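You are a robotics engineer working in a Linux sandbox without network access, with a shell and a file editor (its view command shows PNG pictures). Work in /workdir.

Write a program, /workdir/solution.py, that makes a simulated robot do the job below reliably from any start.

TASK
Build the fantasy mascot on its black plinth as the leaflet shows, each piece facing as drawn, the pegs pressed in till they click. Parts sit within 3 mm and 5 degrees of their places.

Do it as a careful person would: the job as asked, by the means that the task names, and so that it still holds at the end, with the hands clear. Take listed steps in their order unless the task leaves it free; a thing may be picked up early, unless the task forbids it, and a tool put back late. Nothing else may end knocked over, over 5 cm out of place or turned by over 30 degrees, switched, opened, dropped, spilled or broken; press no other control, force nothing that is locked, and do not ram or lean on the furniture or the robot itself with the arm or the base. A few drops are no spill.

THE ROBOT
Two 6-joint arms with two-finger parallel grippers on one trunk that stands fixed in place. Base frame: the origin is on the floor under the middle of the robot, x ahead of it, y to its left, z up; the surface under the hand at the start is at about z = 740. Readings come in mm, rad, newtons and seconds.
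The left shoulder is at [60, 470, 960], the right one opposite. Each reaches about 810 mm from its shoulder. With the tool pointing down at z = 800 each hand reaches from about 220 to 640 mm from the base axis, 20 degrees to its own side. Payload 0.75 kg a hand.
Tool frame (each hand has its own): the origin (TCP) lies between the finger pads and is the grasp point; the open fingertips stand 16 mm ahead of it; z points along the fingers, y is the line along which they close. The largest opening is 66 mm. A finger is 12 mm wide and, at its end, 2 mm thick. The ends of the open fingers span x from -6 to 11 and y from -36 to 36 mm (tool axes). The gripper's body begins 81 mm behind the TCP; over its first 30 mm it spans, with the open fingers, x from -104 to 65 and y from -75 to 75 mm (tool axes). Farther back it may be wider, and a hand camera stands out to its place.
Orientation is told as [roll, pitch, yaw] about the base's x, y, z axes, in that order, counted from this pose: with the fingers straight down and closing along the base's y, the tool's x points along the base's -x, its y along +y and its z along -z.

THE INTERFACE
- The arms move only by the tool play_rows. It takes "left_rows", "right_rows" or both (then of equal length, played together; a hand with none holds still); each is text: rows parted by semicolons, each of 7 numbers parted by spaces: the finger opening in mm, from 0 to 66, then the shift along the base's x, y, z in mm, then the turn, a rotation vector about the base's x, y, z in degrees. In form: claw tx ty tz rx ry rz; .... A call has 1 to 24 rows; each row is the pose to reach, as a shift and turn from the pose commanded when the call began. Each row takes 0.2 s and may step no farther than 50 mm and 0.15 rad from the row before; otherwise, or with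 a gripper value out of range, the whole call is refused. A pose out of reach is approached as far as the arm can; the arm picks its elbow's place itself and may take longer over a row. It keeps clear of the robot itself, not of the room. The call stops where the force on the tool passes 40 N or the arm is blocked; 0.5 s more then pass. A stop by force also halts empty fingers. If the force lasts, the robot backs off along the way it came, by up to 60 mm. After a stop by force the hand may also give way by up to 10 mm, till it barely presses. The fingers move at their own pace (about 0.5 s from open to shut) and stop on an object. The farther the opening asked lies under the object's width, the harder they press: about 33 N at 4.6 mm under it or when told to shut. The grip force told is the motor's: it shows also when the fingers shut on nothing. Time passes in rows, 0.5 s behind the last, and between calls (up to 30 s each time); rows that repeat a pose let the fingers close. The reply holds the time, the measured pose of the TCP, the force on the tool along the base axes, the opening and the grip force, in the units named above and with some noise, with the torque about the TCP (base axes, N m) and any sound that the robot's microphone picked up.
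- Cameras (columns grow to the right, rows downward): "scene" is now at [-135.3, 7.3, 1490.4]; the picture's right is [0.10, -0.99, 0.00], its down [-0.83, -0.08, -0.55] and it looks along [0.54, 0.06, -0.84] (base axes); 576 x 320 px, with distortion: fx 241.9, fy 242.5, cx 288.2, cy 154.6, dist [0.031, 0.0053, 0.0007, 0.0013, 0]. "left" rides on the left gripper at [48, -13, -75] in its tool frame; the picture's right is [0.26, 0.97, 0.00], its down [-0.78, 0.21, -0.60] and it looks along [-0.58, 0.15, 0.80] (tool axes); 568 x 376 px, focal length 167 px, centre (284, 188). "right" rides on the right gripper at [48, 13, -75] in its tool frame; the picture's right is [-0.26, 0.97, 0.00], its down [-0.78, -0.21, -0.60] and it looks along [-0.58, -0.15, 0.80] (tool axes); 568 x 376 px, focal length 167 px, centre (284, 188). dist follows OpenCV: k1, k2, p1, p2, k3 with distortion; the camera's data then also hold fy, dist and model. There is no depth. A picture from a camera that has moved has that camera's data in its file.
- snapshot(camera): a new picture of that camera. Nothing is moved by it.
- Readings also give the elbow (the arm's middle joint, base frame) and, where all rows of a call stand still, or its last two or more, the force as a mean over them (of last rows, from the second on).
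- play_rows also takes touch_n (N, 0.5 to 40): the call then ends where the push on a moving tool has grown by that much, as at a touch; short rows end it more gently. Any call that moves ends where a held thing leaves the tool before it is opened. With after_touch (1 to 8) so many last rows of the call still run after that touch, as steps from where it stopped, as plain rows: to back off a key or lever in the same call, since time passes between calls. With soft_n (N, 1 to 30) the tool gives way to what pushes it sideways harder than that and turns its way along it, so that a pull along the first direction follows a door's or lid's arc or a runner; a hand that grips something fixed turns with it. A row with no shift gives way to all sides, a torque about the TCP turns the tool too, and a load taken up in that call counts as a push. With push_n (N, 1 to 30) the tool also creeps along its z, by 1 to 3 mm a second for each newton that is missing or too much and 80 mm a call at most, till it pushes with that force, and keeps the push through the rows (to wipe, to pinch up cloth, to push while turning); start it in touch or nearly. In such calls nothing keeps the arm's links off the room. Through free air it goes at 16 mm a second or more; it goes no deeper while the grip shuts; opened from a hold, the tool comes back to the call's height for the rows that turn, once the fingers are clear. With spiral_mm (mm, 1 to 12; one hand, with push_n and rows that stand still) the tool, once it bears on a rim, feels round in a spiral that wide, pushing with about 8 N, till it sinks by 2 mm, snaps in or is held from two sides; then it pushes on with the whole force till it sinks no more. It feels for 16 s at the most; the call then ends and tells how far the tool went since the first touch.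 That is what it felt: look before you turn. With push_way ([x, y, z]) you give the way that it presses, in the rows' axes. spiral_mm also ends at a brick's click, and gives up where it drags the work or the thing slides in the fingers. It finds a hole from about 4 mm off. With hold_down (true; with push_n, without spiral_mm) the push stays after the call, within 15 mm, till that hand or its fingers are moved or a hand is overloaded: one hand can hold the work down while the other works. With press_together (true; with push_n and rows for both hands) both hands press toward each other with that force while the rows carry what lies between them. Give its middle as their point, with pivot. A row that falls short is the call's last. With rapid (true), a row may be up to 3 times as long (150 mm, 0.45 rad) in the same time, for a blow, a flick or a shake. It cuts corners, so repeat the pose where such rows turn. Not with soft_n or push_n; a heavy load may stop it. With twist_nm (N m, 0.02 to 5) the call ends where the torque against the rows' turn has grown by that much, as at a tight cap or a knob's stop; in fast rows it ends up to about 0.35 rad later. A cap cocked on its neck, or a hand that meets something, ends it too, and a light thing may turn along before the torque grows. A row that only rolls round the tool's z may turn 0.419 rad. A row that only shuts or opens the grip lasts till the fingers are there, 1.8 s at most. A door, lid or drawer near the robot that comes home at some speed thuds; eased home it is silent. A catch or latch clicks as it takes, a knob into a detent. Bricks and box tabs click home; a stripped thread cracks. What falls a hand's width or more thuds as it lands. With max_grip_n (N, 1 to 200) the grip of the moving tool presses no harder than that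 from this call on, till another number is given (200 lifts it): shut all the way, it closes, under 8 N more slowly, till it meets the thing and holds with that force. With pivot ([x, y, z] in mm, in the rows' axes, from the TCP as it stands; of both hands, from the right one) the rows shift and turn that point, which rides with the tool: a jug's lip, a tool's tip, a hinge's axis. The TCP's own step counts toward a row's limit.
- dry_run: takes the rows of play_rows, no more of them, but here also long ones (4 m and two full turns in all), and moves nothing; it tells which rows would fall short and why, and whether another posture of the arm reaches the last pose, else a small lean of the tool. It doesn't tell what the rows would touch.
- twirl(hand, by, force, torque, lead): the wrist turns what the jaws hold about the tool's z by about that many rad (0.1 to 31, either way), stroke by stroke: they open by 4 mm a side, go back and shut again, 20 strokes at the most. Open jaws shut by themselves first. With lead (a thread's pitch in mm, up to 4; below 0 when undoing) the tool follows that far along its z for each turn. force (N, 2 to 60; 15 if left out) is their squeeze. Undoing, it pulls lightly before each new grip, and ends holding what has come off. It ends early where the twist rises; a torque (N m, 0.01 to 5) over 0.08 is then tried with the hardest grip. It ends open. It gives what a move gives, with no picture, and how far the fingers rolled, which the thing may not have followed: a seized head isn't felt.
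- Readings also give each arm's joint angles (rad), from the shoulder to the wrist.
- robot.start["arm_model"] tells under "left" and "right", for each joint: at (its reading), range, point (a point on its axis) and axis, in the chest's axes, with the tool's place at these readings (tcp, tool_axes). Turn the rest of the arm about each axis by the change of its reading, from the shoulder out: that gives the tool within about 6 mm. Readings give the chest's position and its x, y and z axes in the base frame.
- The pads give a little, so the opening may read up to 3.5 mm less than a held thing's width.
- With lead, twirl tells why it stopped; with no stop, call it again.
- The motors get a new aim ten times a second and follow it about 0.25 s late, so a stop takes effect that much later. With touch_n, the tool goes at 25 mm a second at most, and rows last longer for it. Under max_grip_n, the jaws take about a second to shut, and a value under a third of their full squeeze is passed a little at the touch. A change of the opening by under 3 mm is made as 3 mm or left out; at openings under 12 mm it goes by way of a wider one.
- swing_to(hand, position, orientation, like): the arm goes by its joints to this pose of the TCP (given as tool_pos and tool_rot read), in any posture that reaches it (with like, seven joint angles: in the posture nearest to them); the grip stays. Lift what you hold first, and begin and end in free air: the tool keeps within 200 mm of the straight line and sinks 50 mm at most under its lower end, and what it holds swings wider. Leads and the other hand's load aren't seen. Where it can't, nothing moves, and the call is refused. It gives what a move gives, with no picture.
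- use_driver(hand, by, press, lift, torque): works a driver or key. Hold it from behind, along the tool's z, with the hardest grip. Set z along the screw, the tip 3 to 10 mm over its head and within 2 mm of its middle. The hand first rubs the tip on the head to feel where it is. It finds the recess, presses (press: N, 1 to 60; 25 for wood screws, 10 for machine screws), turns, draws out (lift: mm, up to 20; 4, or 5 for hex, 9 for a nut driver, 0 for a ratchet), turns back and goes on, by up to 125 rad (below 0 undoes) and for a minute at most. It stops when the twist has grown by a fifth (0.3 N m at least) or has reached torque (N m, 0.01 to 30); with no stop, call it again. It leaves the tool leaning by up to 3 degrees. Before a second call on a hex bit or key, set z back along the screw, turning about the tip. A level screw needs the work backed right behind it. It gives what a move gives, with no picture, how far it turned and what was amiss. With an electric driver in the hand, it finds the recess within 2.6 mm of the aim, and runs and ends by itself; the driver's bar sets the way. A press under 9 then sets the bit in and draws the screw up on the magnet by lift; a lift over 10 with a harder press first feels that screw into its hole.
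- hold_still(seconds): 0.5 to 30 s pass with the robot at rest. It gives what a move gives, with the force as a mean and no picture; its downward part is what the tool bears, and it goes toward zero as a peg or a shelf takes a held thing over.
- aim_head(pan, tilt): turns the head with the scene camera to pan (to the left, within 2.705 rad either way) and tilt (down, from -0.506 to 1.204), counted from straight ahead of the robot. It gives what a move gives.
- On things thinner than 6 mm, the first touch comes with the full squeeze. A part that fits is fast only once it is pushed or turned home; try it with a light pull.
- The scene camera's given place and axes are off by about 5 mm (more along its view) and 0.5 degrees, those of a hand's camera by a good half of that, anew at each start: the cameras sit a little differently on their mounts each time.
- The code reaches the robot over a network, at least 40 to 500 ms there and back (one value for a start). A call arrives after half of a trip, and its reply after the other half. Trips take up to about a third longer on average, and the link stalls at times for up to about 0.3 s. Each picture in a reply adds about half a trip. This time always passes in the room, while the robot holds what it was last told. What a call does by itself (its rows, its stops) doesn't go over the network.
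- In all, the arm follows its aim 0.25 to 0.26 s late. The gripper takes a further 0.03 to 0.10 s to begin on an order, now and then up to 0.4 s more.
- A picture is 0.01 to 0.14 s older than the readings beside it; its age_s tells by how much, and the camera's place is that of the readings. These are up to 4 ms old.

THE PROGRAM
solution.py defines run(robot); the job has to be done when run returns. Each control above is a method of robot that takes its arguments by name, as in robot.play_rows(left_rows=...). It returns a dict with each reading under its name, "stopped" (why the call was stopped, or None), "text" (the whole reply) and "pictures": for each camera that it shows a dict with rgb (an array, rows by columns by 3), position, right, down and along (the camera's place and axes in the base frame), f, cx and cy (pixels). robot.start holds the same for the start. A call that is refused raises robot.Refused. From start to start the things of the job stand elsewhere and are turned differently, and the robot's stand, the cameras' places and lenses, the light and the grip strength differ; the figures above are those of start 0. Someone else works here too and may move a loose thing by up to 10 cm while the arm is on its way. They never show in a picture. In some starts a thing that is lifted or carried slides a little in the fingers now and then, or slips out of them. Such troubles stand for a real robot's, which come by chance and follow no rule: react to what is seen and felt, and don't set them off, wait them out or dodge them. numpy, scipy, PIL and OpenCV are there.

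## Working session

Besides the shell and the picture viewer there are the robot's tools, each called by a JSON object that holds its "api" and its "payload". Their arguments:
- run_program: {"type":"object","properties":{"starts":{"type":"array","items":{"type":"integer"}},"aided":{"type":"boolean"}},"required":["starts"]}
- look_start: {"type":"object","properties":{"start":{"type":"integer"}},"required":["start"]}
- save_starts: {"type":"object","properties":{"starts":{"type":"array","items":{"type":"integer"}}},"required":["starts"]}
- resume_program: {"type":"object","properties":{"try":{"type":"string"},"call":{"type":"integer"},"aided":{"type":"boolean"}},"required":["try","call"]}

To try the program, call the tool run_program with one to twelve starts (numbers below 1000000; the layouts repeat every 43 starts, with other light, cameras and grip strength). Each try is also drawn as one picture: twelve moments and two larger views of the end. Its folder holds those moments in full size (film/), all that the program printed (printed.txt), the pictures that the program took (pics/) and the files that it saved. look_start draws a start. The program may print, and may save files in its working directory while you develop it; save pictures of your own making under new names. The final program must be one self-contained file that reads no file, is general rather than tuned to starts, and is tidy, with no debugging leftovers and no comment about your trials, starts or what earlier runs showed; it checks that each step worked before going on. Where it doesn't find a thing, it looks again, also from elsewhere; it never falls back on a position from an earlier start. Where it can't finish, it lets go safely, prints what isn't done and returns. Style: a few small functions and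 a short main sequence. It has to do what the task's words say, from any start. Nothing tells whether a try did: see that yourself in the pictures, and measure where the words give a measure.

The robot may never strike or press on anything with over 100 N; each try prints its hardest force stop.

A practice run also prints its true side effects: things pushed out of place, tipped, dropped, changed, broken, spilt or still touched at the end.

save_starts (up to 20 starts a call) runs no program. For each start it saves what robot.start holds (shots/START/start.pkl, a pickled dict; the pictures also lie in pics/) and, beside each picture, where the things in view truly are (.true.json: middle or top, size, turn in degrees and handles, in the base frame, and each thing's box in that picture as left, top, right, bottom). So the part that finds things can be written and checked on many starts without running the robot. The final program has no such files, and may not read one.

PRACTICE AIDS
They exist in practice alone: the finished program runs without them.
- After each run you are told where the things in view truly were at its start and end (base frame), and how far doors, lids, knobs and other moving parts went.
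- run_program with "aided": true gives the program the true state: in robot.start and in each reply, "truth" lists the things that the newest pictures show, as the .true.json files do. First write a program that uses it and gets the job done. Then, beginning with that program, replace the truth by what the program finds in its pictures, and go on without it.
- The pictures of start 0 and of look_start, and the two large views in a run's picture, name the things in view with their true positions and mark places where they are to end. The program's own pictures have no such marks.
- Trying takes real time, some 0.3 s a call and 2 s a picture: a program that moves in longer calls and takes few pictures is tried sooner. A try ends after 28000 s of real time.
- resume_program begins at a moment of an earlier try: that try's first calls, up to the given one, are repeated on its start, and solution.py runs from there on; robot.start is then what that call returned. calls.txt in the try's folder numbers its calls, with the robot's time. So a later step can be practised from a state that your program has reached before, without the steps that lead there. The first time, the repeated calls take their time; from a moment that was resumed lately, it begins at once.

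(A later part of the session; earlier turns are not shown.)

```bash
cd /workdir; cat src/a_geo.py src/b_parts.py src/c_model.py
```

```text
"""Builds the fantasy mascot on its plinth.

Every piece has a painted 3D model that is fitted to the pictures of the hand cameras. A piece is
picked up, handed over where the first grasp does not suit its seat, steered over its hole while
the other hand watches, pressed home and checked. Lengths are in mm, poses are 4x4 matrices.
"""
from collections import namedtuple
from contextlib import suppress
from functools import lru_cache
from itertools import groupby, product

import cv2
import numpy as np
from scipy.interpolate import CubicSpline
from scipy.linalg import block_diag
from scipy.optimize import least_squares
from scipy.sparse import csc_matrix
from scipy.spatial import ConvexHull, cKDTree
from scipy.spatial.distance import cdist
from scipy.spatial.transform import Rotation

# ---------------------------------------------------------------- geometry

UP = np.array([0., 0., 1.])
DOWN = np.diag([-1., 1., -1.])


def turn(vector):
    return Rotation.from_rotvec(vector).as_matrix()


def turn_of(R):
    return Rotation.from_matrix(R).as_rotvec()


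def pose(R=np.eye(3), p=(0, 0, 0)):
    R, p = np.asarray(R), np.asarray(p)
    T = np.zeros(np.broadcast_shapes(R.shape[:-2], p.shape[:-1]) + (4, 4))
    T[..., :3, :3], T[..., :3, 3], T[..., 3, 3] = R, p, 1
    return T


def shift(x=0., y=0., z=0.):
    return pose(p=(x, y, z))


def inv(T):
    return np.linalg.inv(T)


def apply(T, points):
    points = np.asarray(points)
    place = T[..., None, :3, 3] if points.ndim > 1 else T[..., :3, 3]
    return points @ np.swapaxes(T[..., :3, :3], -1, -2) + place


def norm(v):
    return np.linalg.norm(v, axis=-1)


def unit(v):
    return v / (norm(v)[..., None] + 1e-12)


def step_pose(d):
    return pose(turn(d[..., 3:]), d[..., :3])


def step_of(T):
    return np.concatenate([T[..., :3, 3], turn_of(T[..., :3, :3])], -1)


def adjoint(T):
    R = T[:3, :3]
    return np.block([[R, np.cross(T[:3, 3], R.T).T], [np.zeros((3, 3)), R]])


def weight(mm, rad):
    return np.diag([mm ** -2.] * 3 + [rad ** -2.] * 3)


def box(xs, ys, zs):
    return np.array([[x, y, z] for x in xs for y in ys for z in zs], float)


def planes_of(corners):
    return np.unique(ConvexHull(corners).equations.round(4), axis=0)
# ---------------------------------------------------------------- the kit

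COLOUR = dict(purple=(90, 56, 148), pink=(210, 74, 137), yellow=(222, 181, 36), orange=(206, 103, 36),
    teal=(40, 136, 150), green=(70, 147, 73), red=(170, 40, 27), blue=(55, 85, 180), white=(220, 222, 222),
    black=(38, 30, 36), wood=(186, 158, 114), violet=(125, 80, 190), slate=(50, 48, 55), hole=(10, 9, 8))

# In a piece's frame the mascot faces -x and z is up. rings: middle (x, y, z) and half axes of the
# sections along the piece. pegs: x, y, z of root, z of tip, width. holes: x, y, side, width.
PARTS = {
    'front leg': dict(
        colours=('purple', 'pink', 'yellow'), bands=5, repeats=5, square=0.08,
        pegs=[(0, 0, 0, -12, 8), (0, 0, 58.6, 70, 8)],
        rings=[
            [-5.1, -5.1, -4.1, -1.5, 0, 0.4, 0.7, 0.9, 1, 0.8, 0.5, 0.1, 0, 0, 0, 0],
            [0] * 16,
            [0, 4.5, 8.1, 10.5, 13.9, 17.9, 22, 26.4, 30.3, 34.4, 38.4, 42.3, 46.3, 50.7, 54.7, 58.6],
            [15, 14.6, 12.6, 9.2, 7.6, 7.7, 7.7, 7.9, 8.1, 8.6, 9.4, 10.4, 11.1, 11.5, 11.8, 12],
            [9, 8.8, 8.7, 7.8, 7.4, 7.5, 7.4, 7.4, 7.4, 7.6, 7.8, 8.2, 8.4, 8.7, 8.7, 9]]),
    'hind leg': dict(
        colours=('orange', 'teal', 'purple'), bands=5, repeats=7, square=0.08,
        pegs=[(0, 0, 0, -12, 8), (0, 0, 58.3, 70, 8)],
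        rings=[
            [-6, -5.5, -3.7, 0, 4, 5.5, 6, 5.7, 4.3, 2.1, -0.1, -1.7, -2, -1.7, -1.1, 0],
            [0] * 16,
            [0, 5, 8.6, 10.5, 13, 16.7, 21, 25.9, 29.5, 33.2, 36.7, 40.8, 45.2, 50.1, 54.4, 58.3],
            [18, 17.1, 14.8, 11.7, 8.7, 8.3, 9.2, 10.9, 13, 15.6, 18.1, 19.8, 20.2, 20.1, 19.8, 19.1],
            [9.4, 9.4, 9.3, 8.7, 8.2, 8.1, 8.3, 8.6, 9, 9.4, 9.7, 10, 10, 10.1, 10, 10.2]]),
    'body': dict(
        colours=('teal', 'yellow', 'pink'), bands=11, repeats=14, square=0.10, floor=-28.6,
        caps=[(0, 'yellow'), (1, 'yellow'), (10, 'pink')],
        holes=[(-58, 0, 1, 8.6), (66, 0, 1, 8.6), (-20.4, 17, 1, 7.6), (-20.4, -17, 1, 7.6),
            (-30.5, 0, 1, 6.6), (-11.5, 0, 1, 6.6), (7.5, 0, 1, 6.6), (26.5, 0, 1, 6.6), (45.5, 0, 1, 6.6),
            (-44.5, 17, -1, 8.6), (-44.5, -17, -1, 8.6), (41.5, 17, -1, 8.6), (41.5, -17, -1, 8.6)],
        rings=[
            [-84.2, -80.4, -75, -67.9, -59.6, -51.2, -42.8, -34, -25.8, -17, -8.5, 0, 8.8, 17.4, 25.9, 34.3,
                42.7, 51.5, 59.5, 67.6, 74.9, 80.9, 85.7],
            [0] * 23,
            [4.8, 3.7, 2.3, 0.4, -1.2, -2.2, -2.5, -2.1, -1.5, -0.8, -0.4, 0, 0.3, 0.5, 0.3, -0.4, -1.1, -1.4,
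                -1.4, -1.3, -1, -0.3, 0.8],
            [8.4, 15.3, 20.4, 23.7, 25.7, 27.2, 27.9, 28.4, 28.8, 29, 28.8, 28.9, 28.9, 29, 28.8, 28.7, 28.3,
                27.6, 26, 23.5, 19.7, 13.9, 6.5],
            [6.2, 15.9, 23, 27.4, 30.2, 32.1, 33.1, 34.1, 34.9, 35.6, 36.3, 37, 37.6, 38, 38, 37.3, 36, 34.4,
                32.2, 28.9, 24.2, 17.7, 9.7]]),
    'spine': dict(
        colours=('yellow', 'blue', 'red'), bands=3, repeats=4, square=0.08,
        pegs=[(0, 0, 0, -14, 6)],
        rings=[
            [0, -0.9, -0.5, 0.4, 1.6, 2.7, 4.3, 6.2, 8.2],
            [0] * 9,
            [0, 3.6, 7.5, 11.7, 15.7, 19.6, 23.4, 27.1, 29.9],
            [6.6, 7.7, 7.7, 7.2, 6.5, 5.3, 3.9, 2.3, 1.2],
            [4.5, 4.4, 4.5, 4.3, 4.3, 3.7, 2.9, 2, 0.8]]),
    'tail': dict(
        colours=('pink', 'teal', 'yellow'), bands=6, repeats=5, square=0.08,
        pegs=[(0, 0, 0, -16, 8), (23.9, 0, 64.7, 76, 6)],
        rings=[
            [0, 1.8, 4.4, 7.7, 11.1, 14.3, 17.2, 20, 22.4, 23.7, 23.9, 23.9, 23.9],
            [0] * 13,
            [0, 5.7, 10.9, 16.1, 20.8, 25.7, 30.9, 36.3, 41.6, 47.2, 53.2, 59.3, 64.7],
            [5.3, 7.6, 8.3, 8.7, 8.9, 9.1, 9.1, 8.8, 8.4, 8.2, 8.1, 8.1, 8],
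            [5.1, 7.2, 8.1, 8.4, 8.8, 8.9, 8.9, 8.6, 8.2, 7.9, 8, 7.9, 8.2]]),
    'flame': dict(
        colours=('orange', 'yellow', 'red'), bands=4, repeats=5, square=0.08,
        rings=[
            [0, 0.1, 0.1, 1.2, 3.2, 5.7, 8.9, 12.5, 16.3],
            [0] * 9,
            [0, 6.5, 13.1, 19.7, 25.9, 31.8, 37.4, 43, 48],
            [9.1, 12.5, 13.9, 13, 10.9, 8.1, 5.1, 2.9, 1],
            [8, 7.7, 7.9, 7.6, 6.8, 5.8, 4.1, 2.5, 0.4]]),
    'neck': dict(
        colours=('yellow', 'purple', 'red'), bands=4, repeats=9, square=0.08,
        pegs=[(0, 0, 0, -16, 8), (-11.7, 0, 39.8, 52, 8)],
        rings=[
            [0, 0.4, 0.5, -0.2, -1.6, -3.1, -4.5, -5.7, -7.5, -9.1, -10.4, -11.3, -11.7],
            [0] * 13,
            [0, 1.9, 4.5, 7.3, 10.8, 14.4, 17.5, 20.2, 24.1, 27.6, 32, 36, 39.8],
            [6.7, 9.2, 12.2, 15, 17.2, 17.8, 15.7, 13.5, 12, 11.3, 11.1, 11, 11.2],
            [6.6, 10.1, 13.7, 16.9, 19.9, 20.8, 17.7, 14.5, 12.5, 11.2, 11, 11, 11]]),
    'head': dict(
        colours=('green', 'pink', 'yellow'), bands=7, repeats=11, square=0.10, floor=-18.8,
        holes=[(5.5, 10, 1, 6.6), (5.5, -10, 1, 6.6), (29.3, 12, 1, 6.6), (29.3, -12, 1, 6.6), (16.4, 0, -1, 8.6)],
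        spots=[(-6.4, 5.5, 6.3, 7.8, 'white'), (-5.8, 6.2, 4.1, 4.6, 'orange'), (-5.8, 6.2, 2, 2.2, 'black'),
            (-27, -9.5, 18, 1.6, 'red')],
        rings=[
            [-41.4, -36.9, -30.3, -23.7, -16.8, -10, -3.5, 3.4, 10.1, 17.6, 24.7, 31.6, 37.8, 42.1, 45.4],
            [0] * 15,
            [-7.6, -7.4, -7.2, -6.4, -4.8, -2.7, -1.4, -0.8, 0.2, 0.6, 0.5, 0.6, 0.4, 0, -0.1],
            [5, 11.1, 13.6, 15.1, 16.8, 19.9, 21.7, 22.9, 24.4, 25, 24.4, 23.5, 20.4, 13.8, 7.3],
            [5.3, 10.2, 12.9, 14.6, 15.9, 17.8, 20.2, 22.4, 23.6, 24, 23.7, 22.7, 19.9, 14.9, 8.8]]),
    'left horn': dict(
        colours=('red', 'white', 'yellow'), bands=6, repeats=3, square=0.00,
        pegs=[(0, 0, 0, -14, 6)],
        rings=[
            [0, -0.2, -0.1, -0.1, -0.3, -1.1, -2.6, -4.4, -6.6, -9.5, -12.8, -16.6, -20.4],
            [0, 0.1, -0.3, -1.3, -2.3, -3.8, -5.5, -7.2, -8.7, -10.1, -11.2, -11.8, -12.2],
            [0, 4.7, 9.6, 14.6, 19.1, 23.8, 28, 32.4, 36.3, 39.9, 43.4, 46.5, 48.9],
            [4.5, 5.9, 5.9, 5.6, 5.4, 5, 4.6, 4.1, 3.7, 3.1, 2.5, 1.7, 0.7],
            [4.2, 5.9, 5.8, 5.6, 5.3, 4.9, 4.6, 4.1, 3.6, 3, 2.4, 1.5, 0.9]]),
    'left ear': dict(
        colours=('blue', 'yellow', 'pink'), bands=4, repeats=4, square=0.08,
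        pegs=[(0, 0, 0, -14, 6)],
        rings=[
            [0, -0.9, 0, 1.7, 3.1, 4.8, 6.6, 8.1, 9.3],
            [0, -1.3, -3.4, -6.1, -8.7, -11.6, -14.4, -17.6, -20.6],
            [0, 5.4, 10.7, 15.8, 20.8, 25.7, 30.5, 35.1, 38.9],
            [2.1, 4.3, 4.3, 3.9, 3.7, 3.3, 2.6, 1.8, 1.1],
            [3.8, 6.4, 8.6, 10.8, 10.8, 9.3, 7.1, 4.5, 1]]),
    'left wing': dict(
        colours=('pink', 'yellow', 'purple'), bands=7, repeats=10, square=0.08,
        pegs=[(0, 0, 0, -16, 7)],
        rings=[
            [0, 0, 0.5, 2.1, 4.1, 6.7, 9.7, 13.2, 17.3, 22.1, 27.3, 32.8, 38.9, 45.8, 52],
            [0, -1.9, -3.9, -6.5, -9.3, -12.4, -15.4, -18.4, -21.2, -23.9, -26.4, -28.8, -31.1, -33, -35.1],
            [0, 8.3, 15.8, 23.1, 30.6, 38.6, 46.2, 53.6, 60.7, 67.6, 73.9, 79.8, 85.1, 89.9, 94.2],
            [4.9, 10.8, 16.1, 21.5, 25, 27.4, 29, 29.8, 28.8, 26, 22.1, 18.1, 13.3, 7.4, 2],
            [4.3, 4.5, 4.5, 4.5, 4.4, 4.4, 4.2, 4, 3.8, 3.5, 3.3, 3, 2.5, 1.9, 1.4]]),
}
# ---------------------------------------------------------------- models of the pieces


def paint(part, v, u):
    """The folk pattern: rows of eyes and of triangles, parted by dots and lines."""
    band = np.floor(v * part['bands'])
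    y, x = v * part['bands'] - band, u % 1 - .5
    eye = (part['bands'] - band) % 2 == 1
    ground, ring, triangle = part['colours']
    out = np.zeros(y.shape + (3,), np.float32) + COLOUR[ground]
    for k, colour in part.get('caps', ()):
        out[band == k] = COLOUR[colour]
    out[np.hypot((y - .16) / .05, (u * 3 % 1 - .5) / .25) < 1] = COLOUR['white']
    out[eye & (np.hypot((y - .572) / .217, x / .305) < 1)] = COLOUR[ring]
    out[eye & (np.hypot((y - .572) / .087, x / .135) < 1)] = COLOUR['black']
    out[(np.abs(y - .968) < .02) & (band < part['bands'] - 1)] = COLOUR['black']
    out[~eye & (np.abs(x) < .74 * (y - .452))] = COLOUR[triangle]
    return out


def skin(part, v, u):
    """Points of the lofted skin, v along it and u (in repeats of the pattern) round it."""
    rings = np.array(part['rings'], float)
    x, y, z, a, b = CubicSpline(np.linspace(0, 1, rings.shape[1]), rings, axis=1)(v)
    angle = 2 * np.pi * u / part['repeats']
    swell = 1 + part['square'] * np.sin(2 * angle) ** 2
    across, along = np.maximum(a, .05) * swell * np.cos(angle), np.maximum(b, .05) * swell * np.sin(angle)
    if 'floor' in part:
        return np.stack(np.broadcast_arrays(x, y + across, np.maximum(z + along, part['floor'])), -1)
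    return np.stack(np.broadcast_arrays(x + across, y + along, z), -1)


def facets(grid):
    """Middles and area normals of a grid's cells."""
    a, b, c, d = grid[:-1, :-1], grid[:-1, 1:], grid[1:, 1:], grid[1:, :-1]
    return ((a + b + c + d) / 4).reshape(-1, 3), np.cross(b - d, c - a).reshape(-1, 3) / 2


def spacing(part, step):
    v = np.linspace(0, 1, 100)
    grid = skin(part, v[:, None], np.linspace(0, part['repeats'], 25)[None])
    length = np.r_[0, np.cumsum(norm(np.diff(grid, axis=0)).max(1))]
    girth = norm(np.diff(grid, axis=1)).max() * 24
    rows = np.interp(np.linspace(0, length[-1], int(length[-1] / step) + 2), length, v)
    return rows, np.linspace(0, part['repeats'], int(girth / step) + 7)


def decorate(part, points, colours):
    """Paints the holes, and the head's eyes and mouth."""
    x, y, z = np.moveaxis(points, -1, 0)
    for hx, hy, side, width in part.get('holes', ()):
        inside = np.maximum(np.abs(x - hx), np.abs(y - hy)) < width / 2
        colours[inside & ((z - z.mean()) * side > 0)] = COLOUR['hole']
    for sx, sz, a, b, colour in part.get('spots', ()):
        colours[np.hypot((x - sx) / a, (z - sz) / b) < 1] = COLOUR[colour]
    return colours


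def peg_grid(x, y, z0, z1, width, step):
    n = int(8 / step) + 1
    a, one = np.linspace(-1, 1, n + 1)[:-1], np.ones(n)
    square = np.r_[np.c_[a, -one], np.c_[one, a], np.c_[-a, one], np.c_[-one, -a], [[-1, -1]]]
    way = np.sign(z1 - z0)
    profile = np.array([[width / 2, z0], [width / 2, z1 - 3 * way], [width / 2 - 1.4, z1], [0, z1]])
    r, z = np.vstack([np.linspace(a, b, int(norm(b - a) / step) + 1, endpoint=False)
                      for a, b in zip(profile, profile[1:])] + [profile[-1]]).T
    grid = np.dstack([r[:, None, None] * square + [x, y], z[:, None] + 0 * square[:, 0]])
    return grid[::int(way)]


def loft_cloud(part, step, v, u):
    fine_v, fine_u = (np.interp((np.arange(3 * len(a) - 3) + .5) / 3, np.arange(len(a)), a) for a in (v, u))
    colours = paint(part, *np.broadcast_arrays(fine_v[:, None], fine_u[None]))
    if 'holes' in part:
        colours = decorate(part, skin(part, fine_v[:, None], fine_u[None]), colours)
    colours = cv2.resize(colours, (len(u) - 1, len(v) - 1), interpolation=cv2.INTER_AREA)
    grid = skin(part, v[:, None], u[None])
    k = np.linspace(0, 1, len(u) // 7 + 2)[:, None, None]
    low, high = grid[0].mean(0), grid[-1].mean(0)
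    faces = [(grid, colours.reshape(-1, 3)), (low + k * (grid[0] - low), COLOUR[part['colours'][0]]),
             (high + k[::-1] * (grid[-1] - high), COLOUR[part['colours'][0]])]
    model = join_faces(faces)
    for x, y, root, tip, width in part.get('pegs', ()):
        bare = (np.abs(model[0] - [x, y, root]) > [width / 2, width / 2, 1]).any(1)
        peg = join_faces([(peg_grid(x, y, root, tip, width, step), COLOUR['wood'])])
        model = [np.r_[old[bare], new] for old, new in zip(model, peg)]
    return model


def join_faces(faces):
    cells = [facets(grid) for grid, _ in faces]
    colours = [np.broadcast_to(colour, cell[0].shape) for cell, (_, colour) in zip(cells, faces)]
    return [np.vstack(a).astype(np.float32) for a in (*zip(*cells), colours)]


def plinth_cloud(step):
    """The plinth's top with its ovals, holes and arrow."""
    nx, ny = int(210 / step), int(110 / step)
    x, y = np.meshgrid((np.arange(3 * nx) + .5) * 70 / nx - 105, (np.arange(3 * ny) + .5) * 110 / 3 / ny - 55)
    y = np.abs(y)
    colours = np.zeros(x.shape + (3,), np.float32) + COLOUR['slate']
    for oval, hole, colour in ((-48.4, -44, 'violet'), (37.7, 42, 'orange')):
        colours[np.hypot((x - oval) / 19, (y - 17) / 12.5) < 1] = COLOUR[colour]
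        colours[np.maximum(np.abs(x - hole), np.abs(y - 17)) < 4.6] = COLOUR['hole']
    colours[(x < -73) & (y < .65 * (x + 95))] = COLOUR['yellow']
    colours = cv2.resize(colours, (nx, ny), interpolation=cv2.INTER_AREA)
    x, y = np.meshgrid(np.linspace(-105, 105, nx + 1), np.linspace(-55, 55, ny + 1))
    points, normals, colours = join_faces([(np.dstack([x, y, 0 * x]), colours.reshape(-1, 3))])
    keep = (points[:, 0] > -101) & (points[:, 0] < 66) & (np.abs(points[:, 1]) < 39)
    return points[keep], normals[keep], colours[keep]


def part_of(kind):
    """The model of a kind of piece; a right one is the left one mirrored."""
    part = dict(PARTS[kind.replace('right', 'left')])
    if kind.startswith('right'):
        part['rings'] = np.array(part['rings']) * [[1], [-1], [1], [1], [1]]
    return part


@lru_cache(maxsize=60)
def cloud(kind, step):
    """Points, area normals and colours of a piece, about a step apart."""
    if kind == 'plinth':
        return plinth_cloud(step)
    part = part_of(kind)
    return loft_cloud(part, step, *spacing(part, step))


@lru_cache
def length_of(kind):
    return np.ptp(cloud(kind, 4.)[0], axis=0).max()


@lru_cache
def middle_of(kind):
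    points, normals, _ = cloud(kind, 4.)
    return np.average(points, 0, norm(normals)).astype(float)
```

```bash
cd /workdir; cat src/d_compare.py src/e_kin.py src/f_arm.py src/g_world.py src/h_view.py
```

```text
# ---------------------------------------------------------------- comparing models with pictures


def blur(image, sigma):
    return cv2.GaussianBlur(image, (0, 0), sigma, borderType=cv2.BORDER_REPLICATE)


def grow(image, size):
    return cv2.dilate(image, np.ones((size, size)))


def shrink(image, size):
    return cv2.erode(image, np.ones((size, size)))


def splat(points, normals, f, centre, shape):
    """Sparse matrix that spreads the visible points over the pixels, and which points these are."""
    h, w = shape
    z = np.maximum(points[:, 2], 1)
    area = -np.einsum('ij,ij->i', points, normals) * f * f / z ** 3
    u, v = points[:, 0] / z * f + centre[0], points[:, 1] / z * f + centre[1]
    i = np.flatnonzero((area > 0) & (z > 10) & (u > 0) & (u < w - 1) & (v > 0) & (v < h - 1))
    pixel = (v[i] + .5).astype(int) * w + (u[i] + .5).astype(int)
    nearest = np.full(h * w, 1e9, np.float32)
    np.minimum.at(nearest, pixel, z[i])
    i = i[z[i] < nearest[pixel] + 1.5 + 3 * z[i] / f]
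    (a, u), (b, v) = np.modf(u[i]), np.modf(v[i])
    shares = np.stack([(1 - a) * (1 - b), a * (1 - b), (1 - a) * b, a * b], 1) * area[i, None]
    pixels = (v * w + u).astype(np.int32)[:, None] + np.array([0, 1, w, w + 1], np.int32)
    return csc_matrix((shares.ravel(), pixels.ravel(), np.arange(len(i) + 1) * 4), (h * w, len(i))), i


def render(model, points, normals, f, centre, shape):
    """Colours, cover, depth and normals of a model."""
    spread, i = splat(points, normals, f, centre, shape)
    sums = spread @ np.c_[model[2][i], unit(normals[i]), points[i, 2], np.ones(len(i), np.float32)]
    sums = sums.reshape(*shape, 8).astype(np.float32)
    cover = np.minimum(sums[..., 7], 1)
    cover[shrink((cover > .3).astype(np.uint8), 3) > 0] = 1
    means = sums[..., :6] / (sums[..., 7:] + 1e-6)
    depth = np.maximum(blur(sums[..., 6], 1.5) / (blur(sums[..., 7], 1.5) + 1e-9), 10)
    return means[..., :3] * cover[..., None], cover, depth, means[..., 3:]


def shaded(colours, normals, seen, inside):
    """The model's colours, lit from the side that suits the picture."""
    terms = np.dstack([normals, np.ones(inside.shape, np.float32)])
    A = (colours[inside, :, None] * terms[inside, None]).reshape(-1, 4)
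    ridge = np.diag([.01, .01, .01, 1e-6]) * (A[:, 3] @ A[:, 3] + 1)
    shade = terms @ np.linalg.solve(A.T @ A + ridge, A.T @ seen[inside].ravel()).astype(np.float32)
    return colours * np.maximum(shade / (np.median(shade[inside]) + 1e-3), .3)[..., None]


def backdrop(image, cover):
    """What lies behind a piece, carried in from the dull pixels round it."""
    top = image.max(2)
    trust = (grow(cover, 3) < .05) * (.01 + np.exp(-((top - image.min(2)) / (top + 10) / .35) ** 2))
    both = np.dstack([image * trust[..., None], trust]).astype(np.float32)
    both = blur(both, 1.5) + .01 * blur(both, 4)
    return both[..., :3] / (both[..., 3:] + 1e-12)


def light(colours, seen, trust):
    """The model's colours in the shading and the colour cast of the picture."""
    shade = blur((seen * colours).sum(2) * trust, 3) / (blur((colours ** 2).sum(2) * trust, 3) + 1e-3)
    inside = trust > .5
    usual = max(np.median(shade[inside]), .25)
    lit = np.clip(shade, .4 * usual, 2 * usual)[..., None] * colours
    a, b = lit[inside], seen[inside]
    ridge = np.eye(3) * (a * a).sum() * .015
    return lit @ np.linalg.solve(a.T @ a + ridge, a.T @ b + ridge).astype(np.float32)


def pattern_match(expected, seen, inside):
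    """Correlation of the fine pattern of two pictures within an area."""
    both = np.dstack([expected, seen, np.ones_like(inside)]) * inside[..., None]
    smooth = blur(both, 2.5)
    fine = (both - smooth * (inside / (smooth[..., 6] + 1e-3))[..., None]).reshape(-1, 7)
    a, b = fine[:, :3].ravel(), fine[:, 3:6].ravel()
    return a @ b / np.sqrt((a @ a) * (b @ b) + 1e-3)


def compare(view, front, model, T, scale, outline=True):
    """Normal equations for a step of the pose T (in the camera's frame), the misfit and the pixel count."""
    R, place = T[:3, :3].astype(np.float32), T[:3, 3].astype(np.float32)
    points = model[0] @ R.T + place
    image = view.level(scale)
    front = front[scale // 2::scale, scale // 2::scale]
    f, centre = view.f / scale, view.centre / scale - .5
    uv = points[::7, :2] / np.maximum(points[::7, 2:], 10) * f + centre
    low = np.maximum(uv.min(0).astype(int) - 6, 0)
    high = np.minimum(uv.max(0).astype(int) + 7, image.shape[1::-1])
    if (high - low).min() < 10:
        return None
    window = np.s_[low[1]:high[1], low[0]:high[0]]
    image, front, centre = image[window], front[window], centre - low
    colours, cover, depth, normals = render(model, points, model[1] @ R.T, f, centre, front.shape)
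    free = (front > depth - 1.5) & (outline | (shrink(cover, 5) > .99))
    free[:3] = free[-3:] = free[:, :3] = free[:, -3:] = False
    if (cover * free > .9).sum() < 15:
        return None
    behind = backdrop(image, cover)
    colours = shaded(colours, normals, image, cover * free > .9)
    colours, cover, image = blur(colours, .7), blur(cover, .7), blur(image, .7)
    behind *= (1 - cover)[..., None]
    expected = light(colours, image - behind, cover * free) + behind
    level = blur(expected.mean(2), 2)[..., None] + 20
    residual = (image - expected) / level
    y, x = np.nonzero((cover > .03) & free)
    error = blur((residual ** 2).sum(2) * free, 1)[y, x]
    usual = np.median(error) + 2e-3
    trust = .35 / np.sqrt(usual + error / 3)
    gx, gy = (cv2.Sobel(expected + image, -1, *d, ksize=1)[y, x] / 4 / level[y, x] for d in ((1, 0), (0, 1)))
    ray = np.c_[(x - centre[0]) / f, (y - centre[1]) / f, np.ones(len(x))]
    z = depth[y, x]
    slope = np.stack([gx, gy, -gx * ray[:, :1] - gy * ray[:, 1:2]], 2) * (f / z * trust)[:, None, None] @ R
    J = -np.concatenate([slope, np.cross(((ray * z[:, None] - place) @ R)[:, None], slope)], 2).reshape(-1, 6)
    r = (residual[y, x] * trust[:, None]).ravel()
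    if getattr(view, 'hook', 0): return view.hook(locals())  # DEV
    inside = ((cover > .9) & free).astype(np.float32)
    view.old = np.sqrt(np.minimum(error, 1).mean())  # DEV
    return J.T @ J, J.T @ r, 1 - pattern_match(expected / level, image / level, inside), inside.sum()
# ---------------------------------------------------------------- the arms' kinematics

SIDES = {'left': 1, 'right': -1}
UPPER, FOREARM, HAND = np.array([59.55, 0, 300]), 300., 199.7
LOWEST = np.array([-2.9, -1.6, .42, -2.85, .28, -2.9])
HIGHEST = np.array([2.9, 1.18, 2.75, 2.85, 1.95, 2.9])


def spin(axis, angle):
    angle = np.asarray(angle, float)
    i, j = (axis + 1) % 3, (axis + 2) % 3
    R = np.zeros(angle.shape + (3, 3))
    R[..., axis, axis] = 1
    R[..., i, i] = R[..., j, j] = np.cos(angle)
    R[..., j, i], R[..., i, j] = np.sin(angle), -np.sin(angle)
    return R


def chain(side, q):
    """The tool's pose, and a point and the axis of each joint."""
    q = np.moveaxis(q, -1, 0)
    waist = spin(2, -side * q[0])
    upper = waist @ spin(1, q[1])
    fore = upper @ spin(1, q[2])
    rolled = fore @ spin(2, -side * q[3])
    R = rolled @ spin(1, q[4]) @ spin(2, -side * q[5])
    shoulder = np.broadcast_to([60., 470. * side, 960.], R.shape[:-1])
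    elbow = shoulder + upper @ UPPER
    wrist = elbow + FOREARM * fore[..., 2]
    axes = -side * waist[..., 2], waist[..., 1], waist[..., 1], -side * fore[..., 2], rolled[..., 1], -side * R[..., 2]
    return pose(R, wrist + HAND * R[..., 2]), np.stack([shoulder, shoulder, elbow] + [wrist] * 3, -2), np.stack(axes, -2)


def jacobian(side, q, point):
    """Shift of a point that rides with the tool, and the tool's turn, for each joint."""
    _, points, axes = chain(side, q)
    return np.vstack([np.cross(axes, point - points).T, axes.T])


def joints_for(side, T):
    """Joint angles for tool poses, elbow up and wrist bent forward; NaN where out of reach."""
    x, y, z = np.moveaxis(T[..., :3, 3] - HAND * T[..., :3, 2] - [60, 470 * side, 960], -1, 0)
    upper, kink = norm(UPPER), np.arctan2(UPPER[0], UPPER[2])
    cosine = (x * x + y * y + z * z - upper ** 2 - FOREARM ** 2) / (2 * upper * FOREARM)
    bend = np.arccos(np.where(np.abs(cosine) < 1, cosine, np.nan))
    waist = np.arctan2(y, x)
    lean = np.arctan2(np.hypot(x, y), z) - np.arctan2(FOREARM * np.sin(bend), upper + FOREARM * np.cos(bend)) - kink
    M = np.swapaxes(spin(2, waist) @ spin(1, lean + bend + kink), -1, -2) @ T[..., :3, :3]
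    return np.stack([-side * waist, lean, bend + kink, -side * np.arctan2(M[..., 1, 2], M[..., 0, 2]),
                     np.arccos(np.clip(M[..., 2, 2], -1, 1)), -side * np.arctan2(M[..., 2, 1], -M[..., 2, 0])], -1)


def slack(q):
    """How far joint angles lie inside their working range."""
    return np.nan_to_num(np.minimum(q - LOWEST, HIGHEST - q).min(-1), nan=-1)


def lens(side):
    """A hand camera's pose in the tool's frame."""
    return pose(spin(2, -side * .259) @ spin(1, -.640) @ spin(2, np.pi / 2), [48.5, -13 * side, -74.7])
# ---------------------------------------------------------------- moving the arms


class Arm:
    """One arm. Readings and aims are the motors' angles; q, tool and camera are the calibrated ones."""

    def __init__(self, world, name):
        self.world, self.name, self.side = world, name, SIDES[name]
        self.offset, self.mount, self.trim = np.zeros((3, 6))
        self.claw, self.other, self.astray = 66., None, True
        self.load, self.grip, self.grasp = None, None, None
        self.note(world.robot.start)
        self.aim = self.reading

    def note(self, reply):
        self.reading = np.delete(reply[self.name + '_joint angles'], 2)
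        self.opening, self.force = reply[self.name + '_opening'], np.array(reply[self.name + '_ft_force'])
        R = Rotation.from_euler('xyz', reply[self.name + '_tool_rot']).as_matrix() @ DOWN
        self.note_pose(pose(R, reply[self.name + '_tool_pos']))

    def note_pose(self, T):
        """Takes the joint angles from the tool's pose, which is read more finely."""
        finer = joints_for(self.side, T)
        if np.abs(finer - self.reading).max() < .1:
            self.reading = finer
        if self.load:
            self.load.T = self.tool @ self.grip

    @property
    def q(self):
        return self.reading + self.offset

    @property
    def tool(self):
        return chain(self.side, self.q)[0]

    @property
    def lens(self):
        return lens(self.side) @ step_pose(self.mount)

    def rows(self, aims):
        here, poses = chain(self.side, self.aim)[0], chain(self.side, aims)[0]
        turns = np.degrees(turn_of(poses[:, :3, :3] @ here[:3, :3].T))
        rows = np.c_[np.full(len(aims), self.claw), poses[:, :3, 3] - here[:3, 3], turns]
        return ';'.join(' '.join('%.3f' % value for value in row) for row in rows)

    def resync(self):
        """Commands the pose that the arm is in, so that its aim is known again."""
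        self.aim, self.astray = resting_aim(self, self.q), True
        T = chain(self.side, self.aim)[0]
        angles = Rotation.from_matrix(T[:3, :3] @ DOWN).as_euler('xyz')
        with suppress(self.world.robot.Refused):
            reply = self.world.call('swing_to', hand=self.name, position=T[:3, 3].tolist(),
                                    orientation=angles.tolist(), like=np.insert(self.aim, 2, 0).tolist())
            self.astray = bool(cut_short(reply))


def row_steps(side, way, pace=1.):
    """Aims along a way in joint space, one for each row."""
    fine = np.vstack([np.linspace(a, b, 40, endpoint=False) for a, b in zip(way, way[1:])] + [way[-1]])
    T = chain(side, fine)[0]
    cost = np.max([norm(np.diff(T[:, :3, 3], axis=0)) / 45, np.abs(np.diff(fine, axis=0)).max(1) / .3,
                   norm(turn_of(T[1:, :3, :3] @ np.swapaxes(T[:-1, :3, :3], 1, 2))) / .135], 0)
    cost = np.r_[0, np.cumsum(cost / pace + 1e-9)]
    marks = np.linspace(0, cost[-1], int(cost[-1]) + 2)[1:]
    return np.stack([np.interp(marks, cost, column) for column in fine.T], 1)


def cut_short(reply):
    return reply['stopped'] or 'out of reach' in reply['text']


def play(aims, rest=1, **options):
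    """Plays a list of aims for each given arm and returns the last reply."""
    count = max(len(a) for a in aims.values()) + rest
    aims = {arm: np.array(a)[np.minimum(np.arange(count), len(a) - 1)] for arm, a in aims.items()}
    world = next(iter(aims)).world
    for i in range(0, count, 24):
        rows = {arm.name + '_rows': arm.rows(a[i:i + 24]) for arm, a in aims.items()}
        reply = world.call('play_rows', **rows, **options)
        for arm, a in aims.items():
            arm.aim = a[i:i + 24][-1]
        if cut_short(reply):
            break
    return reply
# ---------------------------------------------------------------- what is where

TABLE, DECK = 740., 762.
# Sections of a finger: z, x from, x to, y from, y to (y counts from half the opening).
FINGER = np.array([[16, -2, 10, 0, 2], [0, -4.5, 12, 1, 8.5], [-38, -16, 20, 6, 22], [-47, -20, 23, 7, 25.5],
                   [-57, -22, 25, 7.5, 25.5], [-62, -20, 20, 8, 30], [-75, -20, 20, 8, 30]])
FINGER_Z = np.array([15, 12.5, 9.5, 6, 2, -3, -9, -16, -24, -33, -43, -53, -66])
# The rest of a hand as balls: x, y, z, radius.
PALM = np.array([[0, y, -92, 26] for y in range(-57, 58, 19)] + [[46, y, -90, 22] for y in (-13, 13)]
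                + [[-35, 0, -115, 26], [-55, 0, -112, 26], [0, 0, -130, 38], [0, 0, -165, 38], [0, 0, -200, 38]]
                + [[x, y, z, 19] for x in (-68, -88) for y in (-9, 9) for z in (-97, -117)], float)


def finger_section(z):
    return [np.interp(-z, -FINGER[:, 0], column) for column in FINGER.T[1:]]


def finger_balls():
    x0, x1, y0, y1 = finger_section(FINGER_Z)
    r = (y1 - y0) / 2
    return np.vstack([np.c_[x0 + r + (x1 - x0 - 2 * r) * k, y0 + r, FINGER_Z, r] for k in np.linspace(0, 1, 3)])


def hand_balls(opening):
    """Balls that fill a hand, in the tool's frame, for one opening or many."""
    fingers = finger_balls() + np.multiply.outer(opening, [[0, .5, 0, 0]])
    return np.concatenate([fingers, fingers * [1, -1, 1, 1], np.broadcast_to(PALM, np.shape(opening) + PALM.shape)], -2)


def hand_solids(opening):
    """Corners of the convex blocks that a hand hides things behind."""
    levels = (17, 11, 5, -2, -12, -24, -38, -47, -57, -75)
    sections = []
    for z in levels:
        x0, x1, y0, y1 = finger_section(z)
        rim = (17 - z) / 25
        sections.append(box((x0 - rim, x1 + rim), np.array([y0 - rim / 2, y1 + rim]) + opening / 2, [z]))
    slices = [np.vstack(pair) * [1, side, 1] for pair in zip(sections, sections[1:]) for side in (1, -1)]
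    return slices + [box((-22, 22), (-77, 77), (-72, -112)), box((-106, -20), (-28, 28), (-80, -135)),
                     box((-35, 35), (-35, 35), (-112, -220)), box((22, 67), (-30, 30), (-72, -110))]


class Thing:
    def __init__(self, kind, T):
        self.kind, self.T, self.seated = kind, T, False

    def points(self, step=2.):
        return apply(self.T, cloud(self.kind, step)[0])

    @property
    def middle(self):
        points = self.points(4.)
        return (points.min(0) + points.max(0)) / 2


class World:
    """The arms, the pieces with the plinth first, and the outlines of the racks and of the leaflet."""

    def __init__(self, robot):
        self.robot, self.clicks = robot, 0
        left, right = self.arms = [Arm(self, name) for name in SIDES]
        left.other, right.other = right, left
        self.things, self.racks, self.leaflet, self.clutter = [], [], None, np.zeros((0, 3))
        self.greys = {name: [] for name in ('scene', *SIDES)}
        self.extent = np.array([[400., -300], [450, 300]])

    def call(self, control, **arguments):
        """Works one of the robot's controls, and takes note of the readings and the sounds."""
        reply = getattr(self.robot, control)(**arguments)
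        self.clicks += str(reply.get('heard')).count('snap')
        for arm in self.arms:
            arm.note(reply)
        return reply

    def widen(self, places):
        """Takes note that the table reaches to these places."""
        places = np.r_[self.extent, places[:, :2]]
        self.extent = np.array([places.min(0), places.max(0)])

    @property
    def plinth(self):
        return self.things[0]

    def decks(self):
        """Corners of the tops of the plinth and of the racks."""
        return self.racks + [apply(thing.T, [[-105, -55, 0], [105, -55, 0], [105, 55, 0], [-105, 55, 0]])
                             for thing in self.things[:1]]

    def blocks(self):
        """The plinth and the racks as the planes round them."""
        return [planes_of(np.r_[top, top - 100 * UP]) for top in self.decks()]
# ---------------------------------------------------------------- pictures

Fit = namedtuple('Fit', 'misfit pixels covariance frames')


class View:
    """A picture with the table's colour made grey, and the camera's pose."""

    def __init__(self, world, name, picture):
        self.world, self.f = world, picture['f']
        self.centre = np.array([picture['cx'], picture['cy']])
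        self.image = picture['rgb']
        axes = Rotation.from_matrix(np.array([picture[k] for k in ('right', 'down', 'along')]).T).as_matrix()
        self.C = pose(axes, picture['position'])
        self.arm = next((arm for arm in world.arms if arm.name == name), None)
        if self.arm:
            self.arm.note_pose(self.C @ inv(lens(self.arm.side)))
            self.reading = self.arm.reading
            self.hands = [(arm, arm.reading, arm.opening) for arm in world.arms]
            self.recalibrate()
        else:
            K = np.array([[self.f, 0, self.centre[0]], [0, picture.get('fy', self.f), self.centre[1]], [0, 0, 1]])
            self.image = cv2.undistort(self.image, K, np.array(picture.get('dist', np.zeros(5))))
        pixels = self.image[:150:3, ::3].reshape(-1, 3).astype(float)
        top = pixels.max(1)
        dull = (top - pixels.min(1) < .3 * top) & (top > 70) & (top < 245)
        greys = world.greys[name]
        if len(greys) < 15 and (dull.mean() > .3 or not greys):
            greys.append(np.median(pixels[dull], 0))
        self.gain = (150 / np.median(greys, 0)).astype(np.float32)

    def recalibrate(self):
        self.tool = chain(self.arm.side, self.reading + self.arm.offset)[0]
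        self.C = self.tool @ self.arm.lens

    @lru_cache(maxsize=16)
    def level(self, scale):
        image = self.image if scale == 1 else cv2.resize(self.image, None, fx=1 / scale, fy=1 / scale,
                                                         interpolation=cv2.INTER_AREA)
        return image * self.gain

    def project(self, points):
        """Pixel places and depths of points in the base frame."""
        X = apply(inv(self.C), points)
        return X[..., :2] / np.maximum(X[..., 2:], 3) * self.f + self.centre - .5, X[..., 2]

    def sample(self, image, points, outside=0):
        """An image's values where a 2D array of points shows."""
        uv = self.project(points)[0].astype(np.float32)
        return cv2.remap(image, uv, None, cv2.INTER_LINEAR, borderValue=[outside] * 4)

    def fill(self, image, corners, value):
        """Paints where the convex solid with these corners shows."""
        uv, depth = self.project(corners)
        if depth.max() > 5:
            cv2.fillConvexPoly(image, cv2.convexHull(np.clip(uv, -9000, 9000).round().astype(np.int32)), float(value))

    def front(self, without=()):
        """For each pixel, the depth of the nearest thing that is known to be there."""
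        front = np.full(self.image.shape[:2], 1e4, np.float32)
        solids = []
        for arm, reading, opening in self.hands if self.arm else ():
            tool = chain(arm.side, reading + arm.offset)[0]
            solids += [apply(tool, solid) for solid in hand_solids(opening)[:-3 if arm is self.arm else None]]
        for depth, solid in sorted(((self.project(s)[1].mean(), s) for s in solids), key=lambda pair: -pair[0]):
            if depth > 0:
                self.fill(front, solid, depth - 4)
        rows, columns = np.ogrid[:front.shape[0], :front.shape[1]]
        a, b, c = self.C[2, :3]
        fall = -(a * (columns + .5 - self.centre[0]) + b * (rows + .5 - self.centre[1])) / self.f - c
        decks = np.zeros(front.shape, np.uint8)
        for corners in self.world.decks():
            self.fill(decks, corners, 1)
        depth = (self.C[2, 3] - DECK + 2) / np.maximum(fall, 1e-3)
        front = np.where(decks > 0, np.minimum(front, depth), front).astype(np.float32)
        if self.arm:
            front[self.blacks() > 0] = 0
        for thing in self.world.things[1:]:
            if thing not in without:
                self.cover(front, thing)
        return front

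    def blacks(self):
        """Where large black things other than the plinth show: parts of the robot."""
        red, green, blue = cv2.split(blur(self.level(1), 1))
        top = cv2.max(cv2.max(red, green), blue)
        black = ((top < 62) & (top - cv2.min(cv2.min(red, green), blue) < 14)).astype(np.uint8)
        self.fill(black, apply(self.world.plinth.T, box((-150, 150), (-100, 100), (0, -22))), 0)
        return grow(shrink(black, 13), 9)

    def step(self, thing, pixels):
        """The spacing of a model's points at which they lie about so many pixels apart."""
        depth = np.sort(self.project(apply(thing.T, cloud(thing.kind, 4.)[0][::9]))[1])
        depth = max(depth[len(depth) // 5], 45)
        return float(2 ** (np.round(2 * np.log2(depth / self.f * pixels)) / 2))

    def cover(self, front, thing):
        h, w = front.shape
        uv, depth = self.project(thing.points(4.))
        if not ((depth > 10) & (np.abs(uv - [w / 2, h / 2]) < [w / 2, h / 2]).all(1)).any():
            return
        uv, depth = self.project(thing.points(min(self.step(thing, 2), 4.)))
        u, v = uv.round().astype(int).T
        i = (depth > 10) & (u >= 0) & (u < w) & (v >= 0) & (v < h)
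        nearest = np.full(h * w, 1e4, np.float32)
        np.minimum.at(nearest, v[i] * w + u[i], depth[i])
        np.minimum(front, shrink(nearest.reshape(h, w), 4), out=front)


def snapshot(world, name):
    return View(world, name, world.robot.snapshot(camera=name)['pictures'][name])


def doubt_depth(kind, T, H, g):
    """Normal equations for the pose T that allow for an error of the distance, as one picture tells it poorly."""
    ray = np.r_[apply(T, middle_of(kind)) @ T[:3, :3], 0, 0, 0] * .6 / length_of(kind)
    along = H @ ray / (1 + ray @ H @ ray)
    return H - np.outer(along, H @ ray), g - along * (ray @ g)


def fit(groups, views, spread, grains=(2, 2, 1, 1, 1), sway=(1., .005), hidden=None):
    """Moves groups of things, each as one, till they match the views.

    spread (mm, rad) tells for each group how far off it may be, sway the same for the cameras;
    grains are the sizes of a pixel, round by round.
    Returns for each group its misfit and the information on its pose, taken at its first thing.
    """
    n = len(groups)
    frames = [group[0].T @ shift(*middle_of(group[0].kind)) for group in groups]
    priors = block_diag(*[weight(*s) for s in spread], *[weight(*s) for s in np.broadcast_to(sway, (len(views), 2))])
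    fronts = {(view, thing): hidden[v] if hidden else view.front([thing])
              for v, view in enumerate(views) for group in groups for thing in group}
    total, cameras = np.zeros(len(priors)), [view.C for view in views]
    for grain in grains:
        H, g, sums = priors.copy(), -priors @ total, np.zeros((n, 2))
        for (k, group), (v, view) in product(enumerate(groups), enumerate(views)):
            for thing in group:
                T = inv(cameras[v]) @ thing.T
                level = int(np.clip(grain * view.f / max(apply(T, middle_of(thing.kind))[2], 40) + .3, 1, 4))
                model = cloud(thing.kind, view.step(thing, .65 * level))
                found = compare(view, fronts[view, thing], model, T, level, thing.kind != 'plinth')
                if found:
                    J = np.zeros((6, len(priors)))
                    J[:, 6 * k:6 * k + 6] = adjoint(inv(thing.T) @ frames[k])
                    J[:, 6 * (n + v):6 * (n + v) + 6] = -adjoint(inv(T))
                    normal, pull = doubt_depth(thing.kind, T, *found[:2])
                    H, g = H + J.T @ normal @ J, g + J.T @ pull
                    sums[k] += found[2] * found[3], found[3]
        step = 1.3 * np.linalg.solve(H, g)
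        total += step
        moves = step_pose(step.reshape(-1, 6))
        for k, group in enumerate(groups):
            for thing in group:
                thing.T = frames[k] @ moves[k] @ inv(frames[k]) @ thing.T
            frames[k] = frames[k] @ moves[k]
        cameras = [C @ move for C, move in zip(cameras, moves[n:])]
    return Fit(np.where(sums[:, 1] > 0, sums[:, 0] / np.maximum(sums[:, 1], 1), 1), sums[:, 1], inv(H), frames)
```

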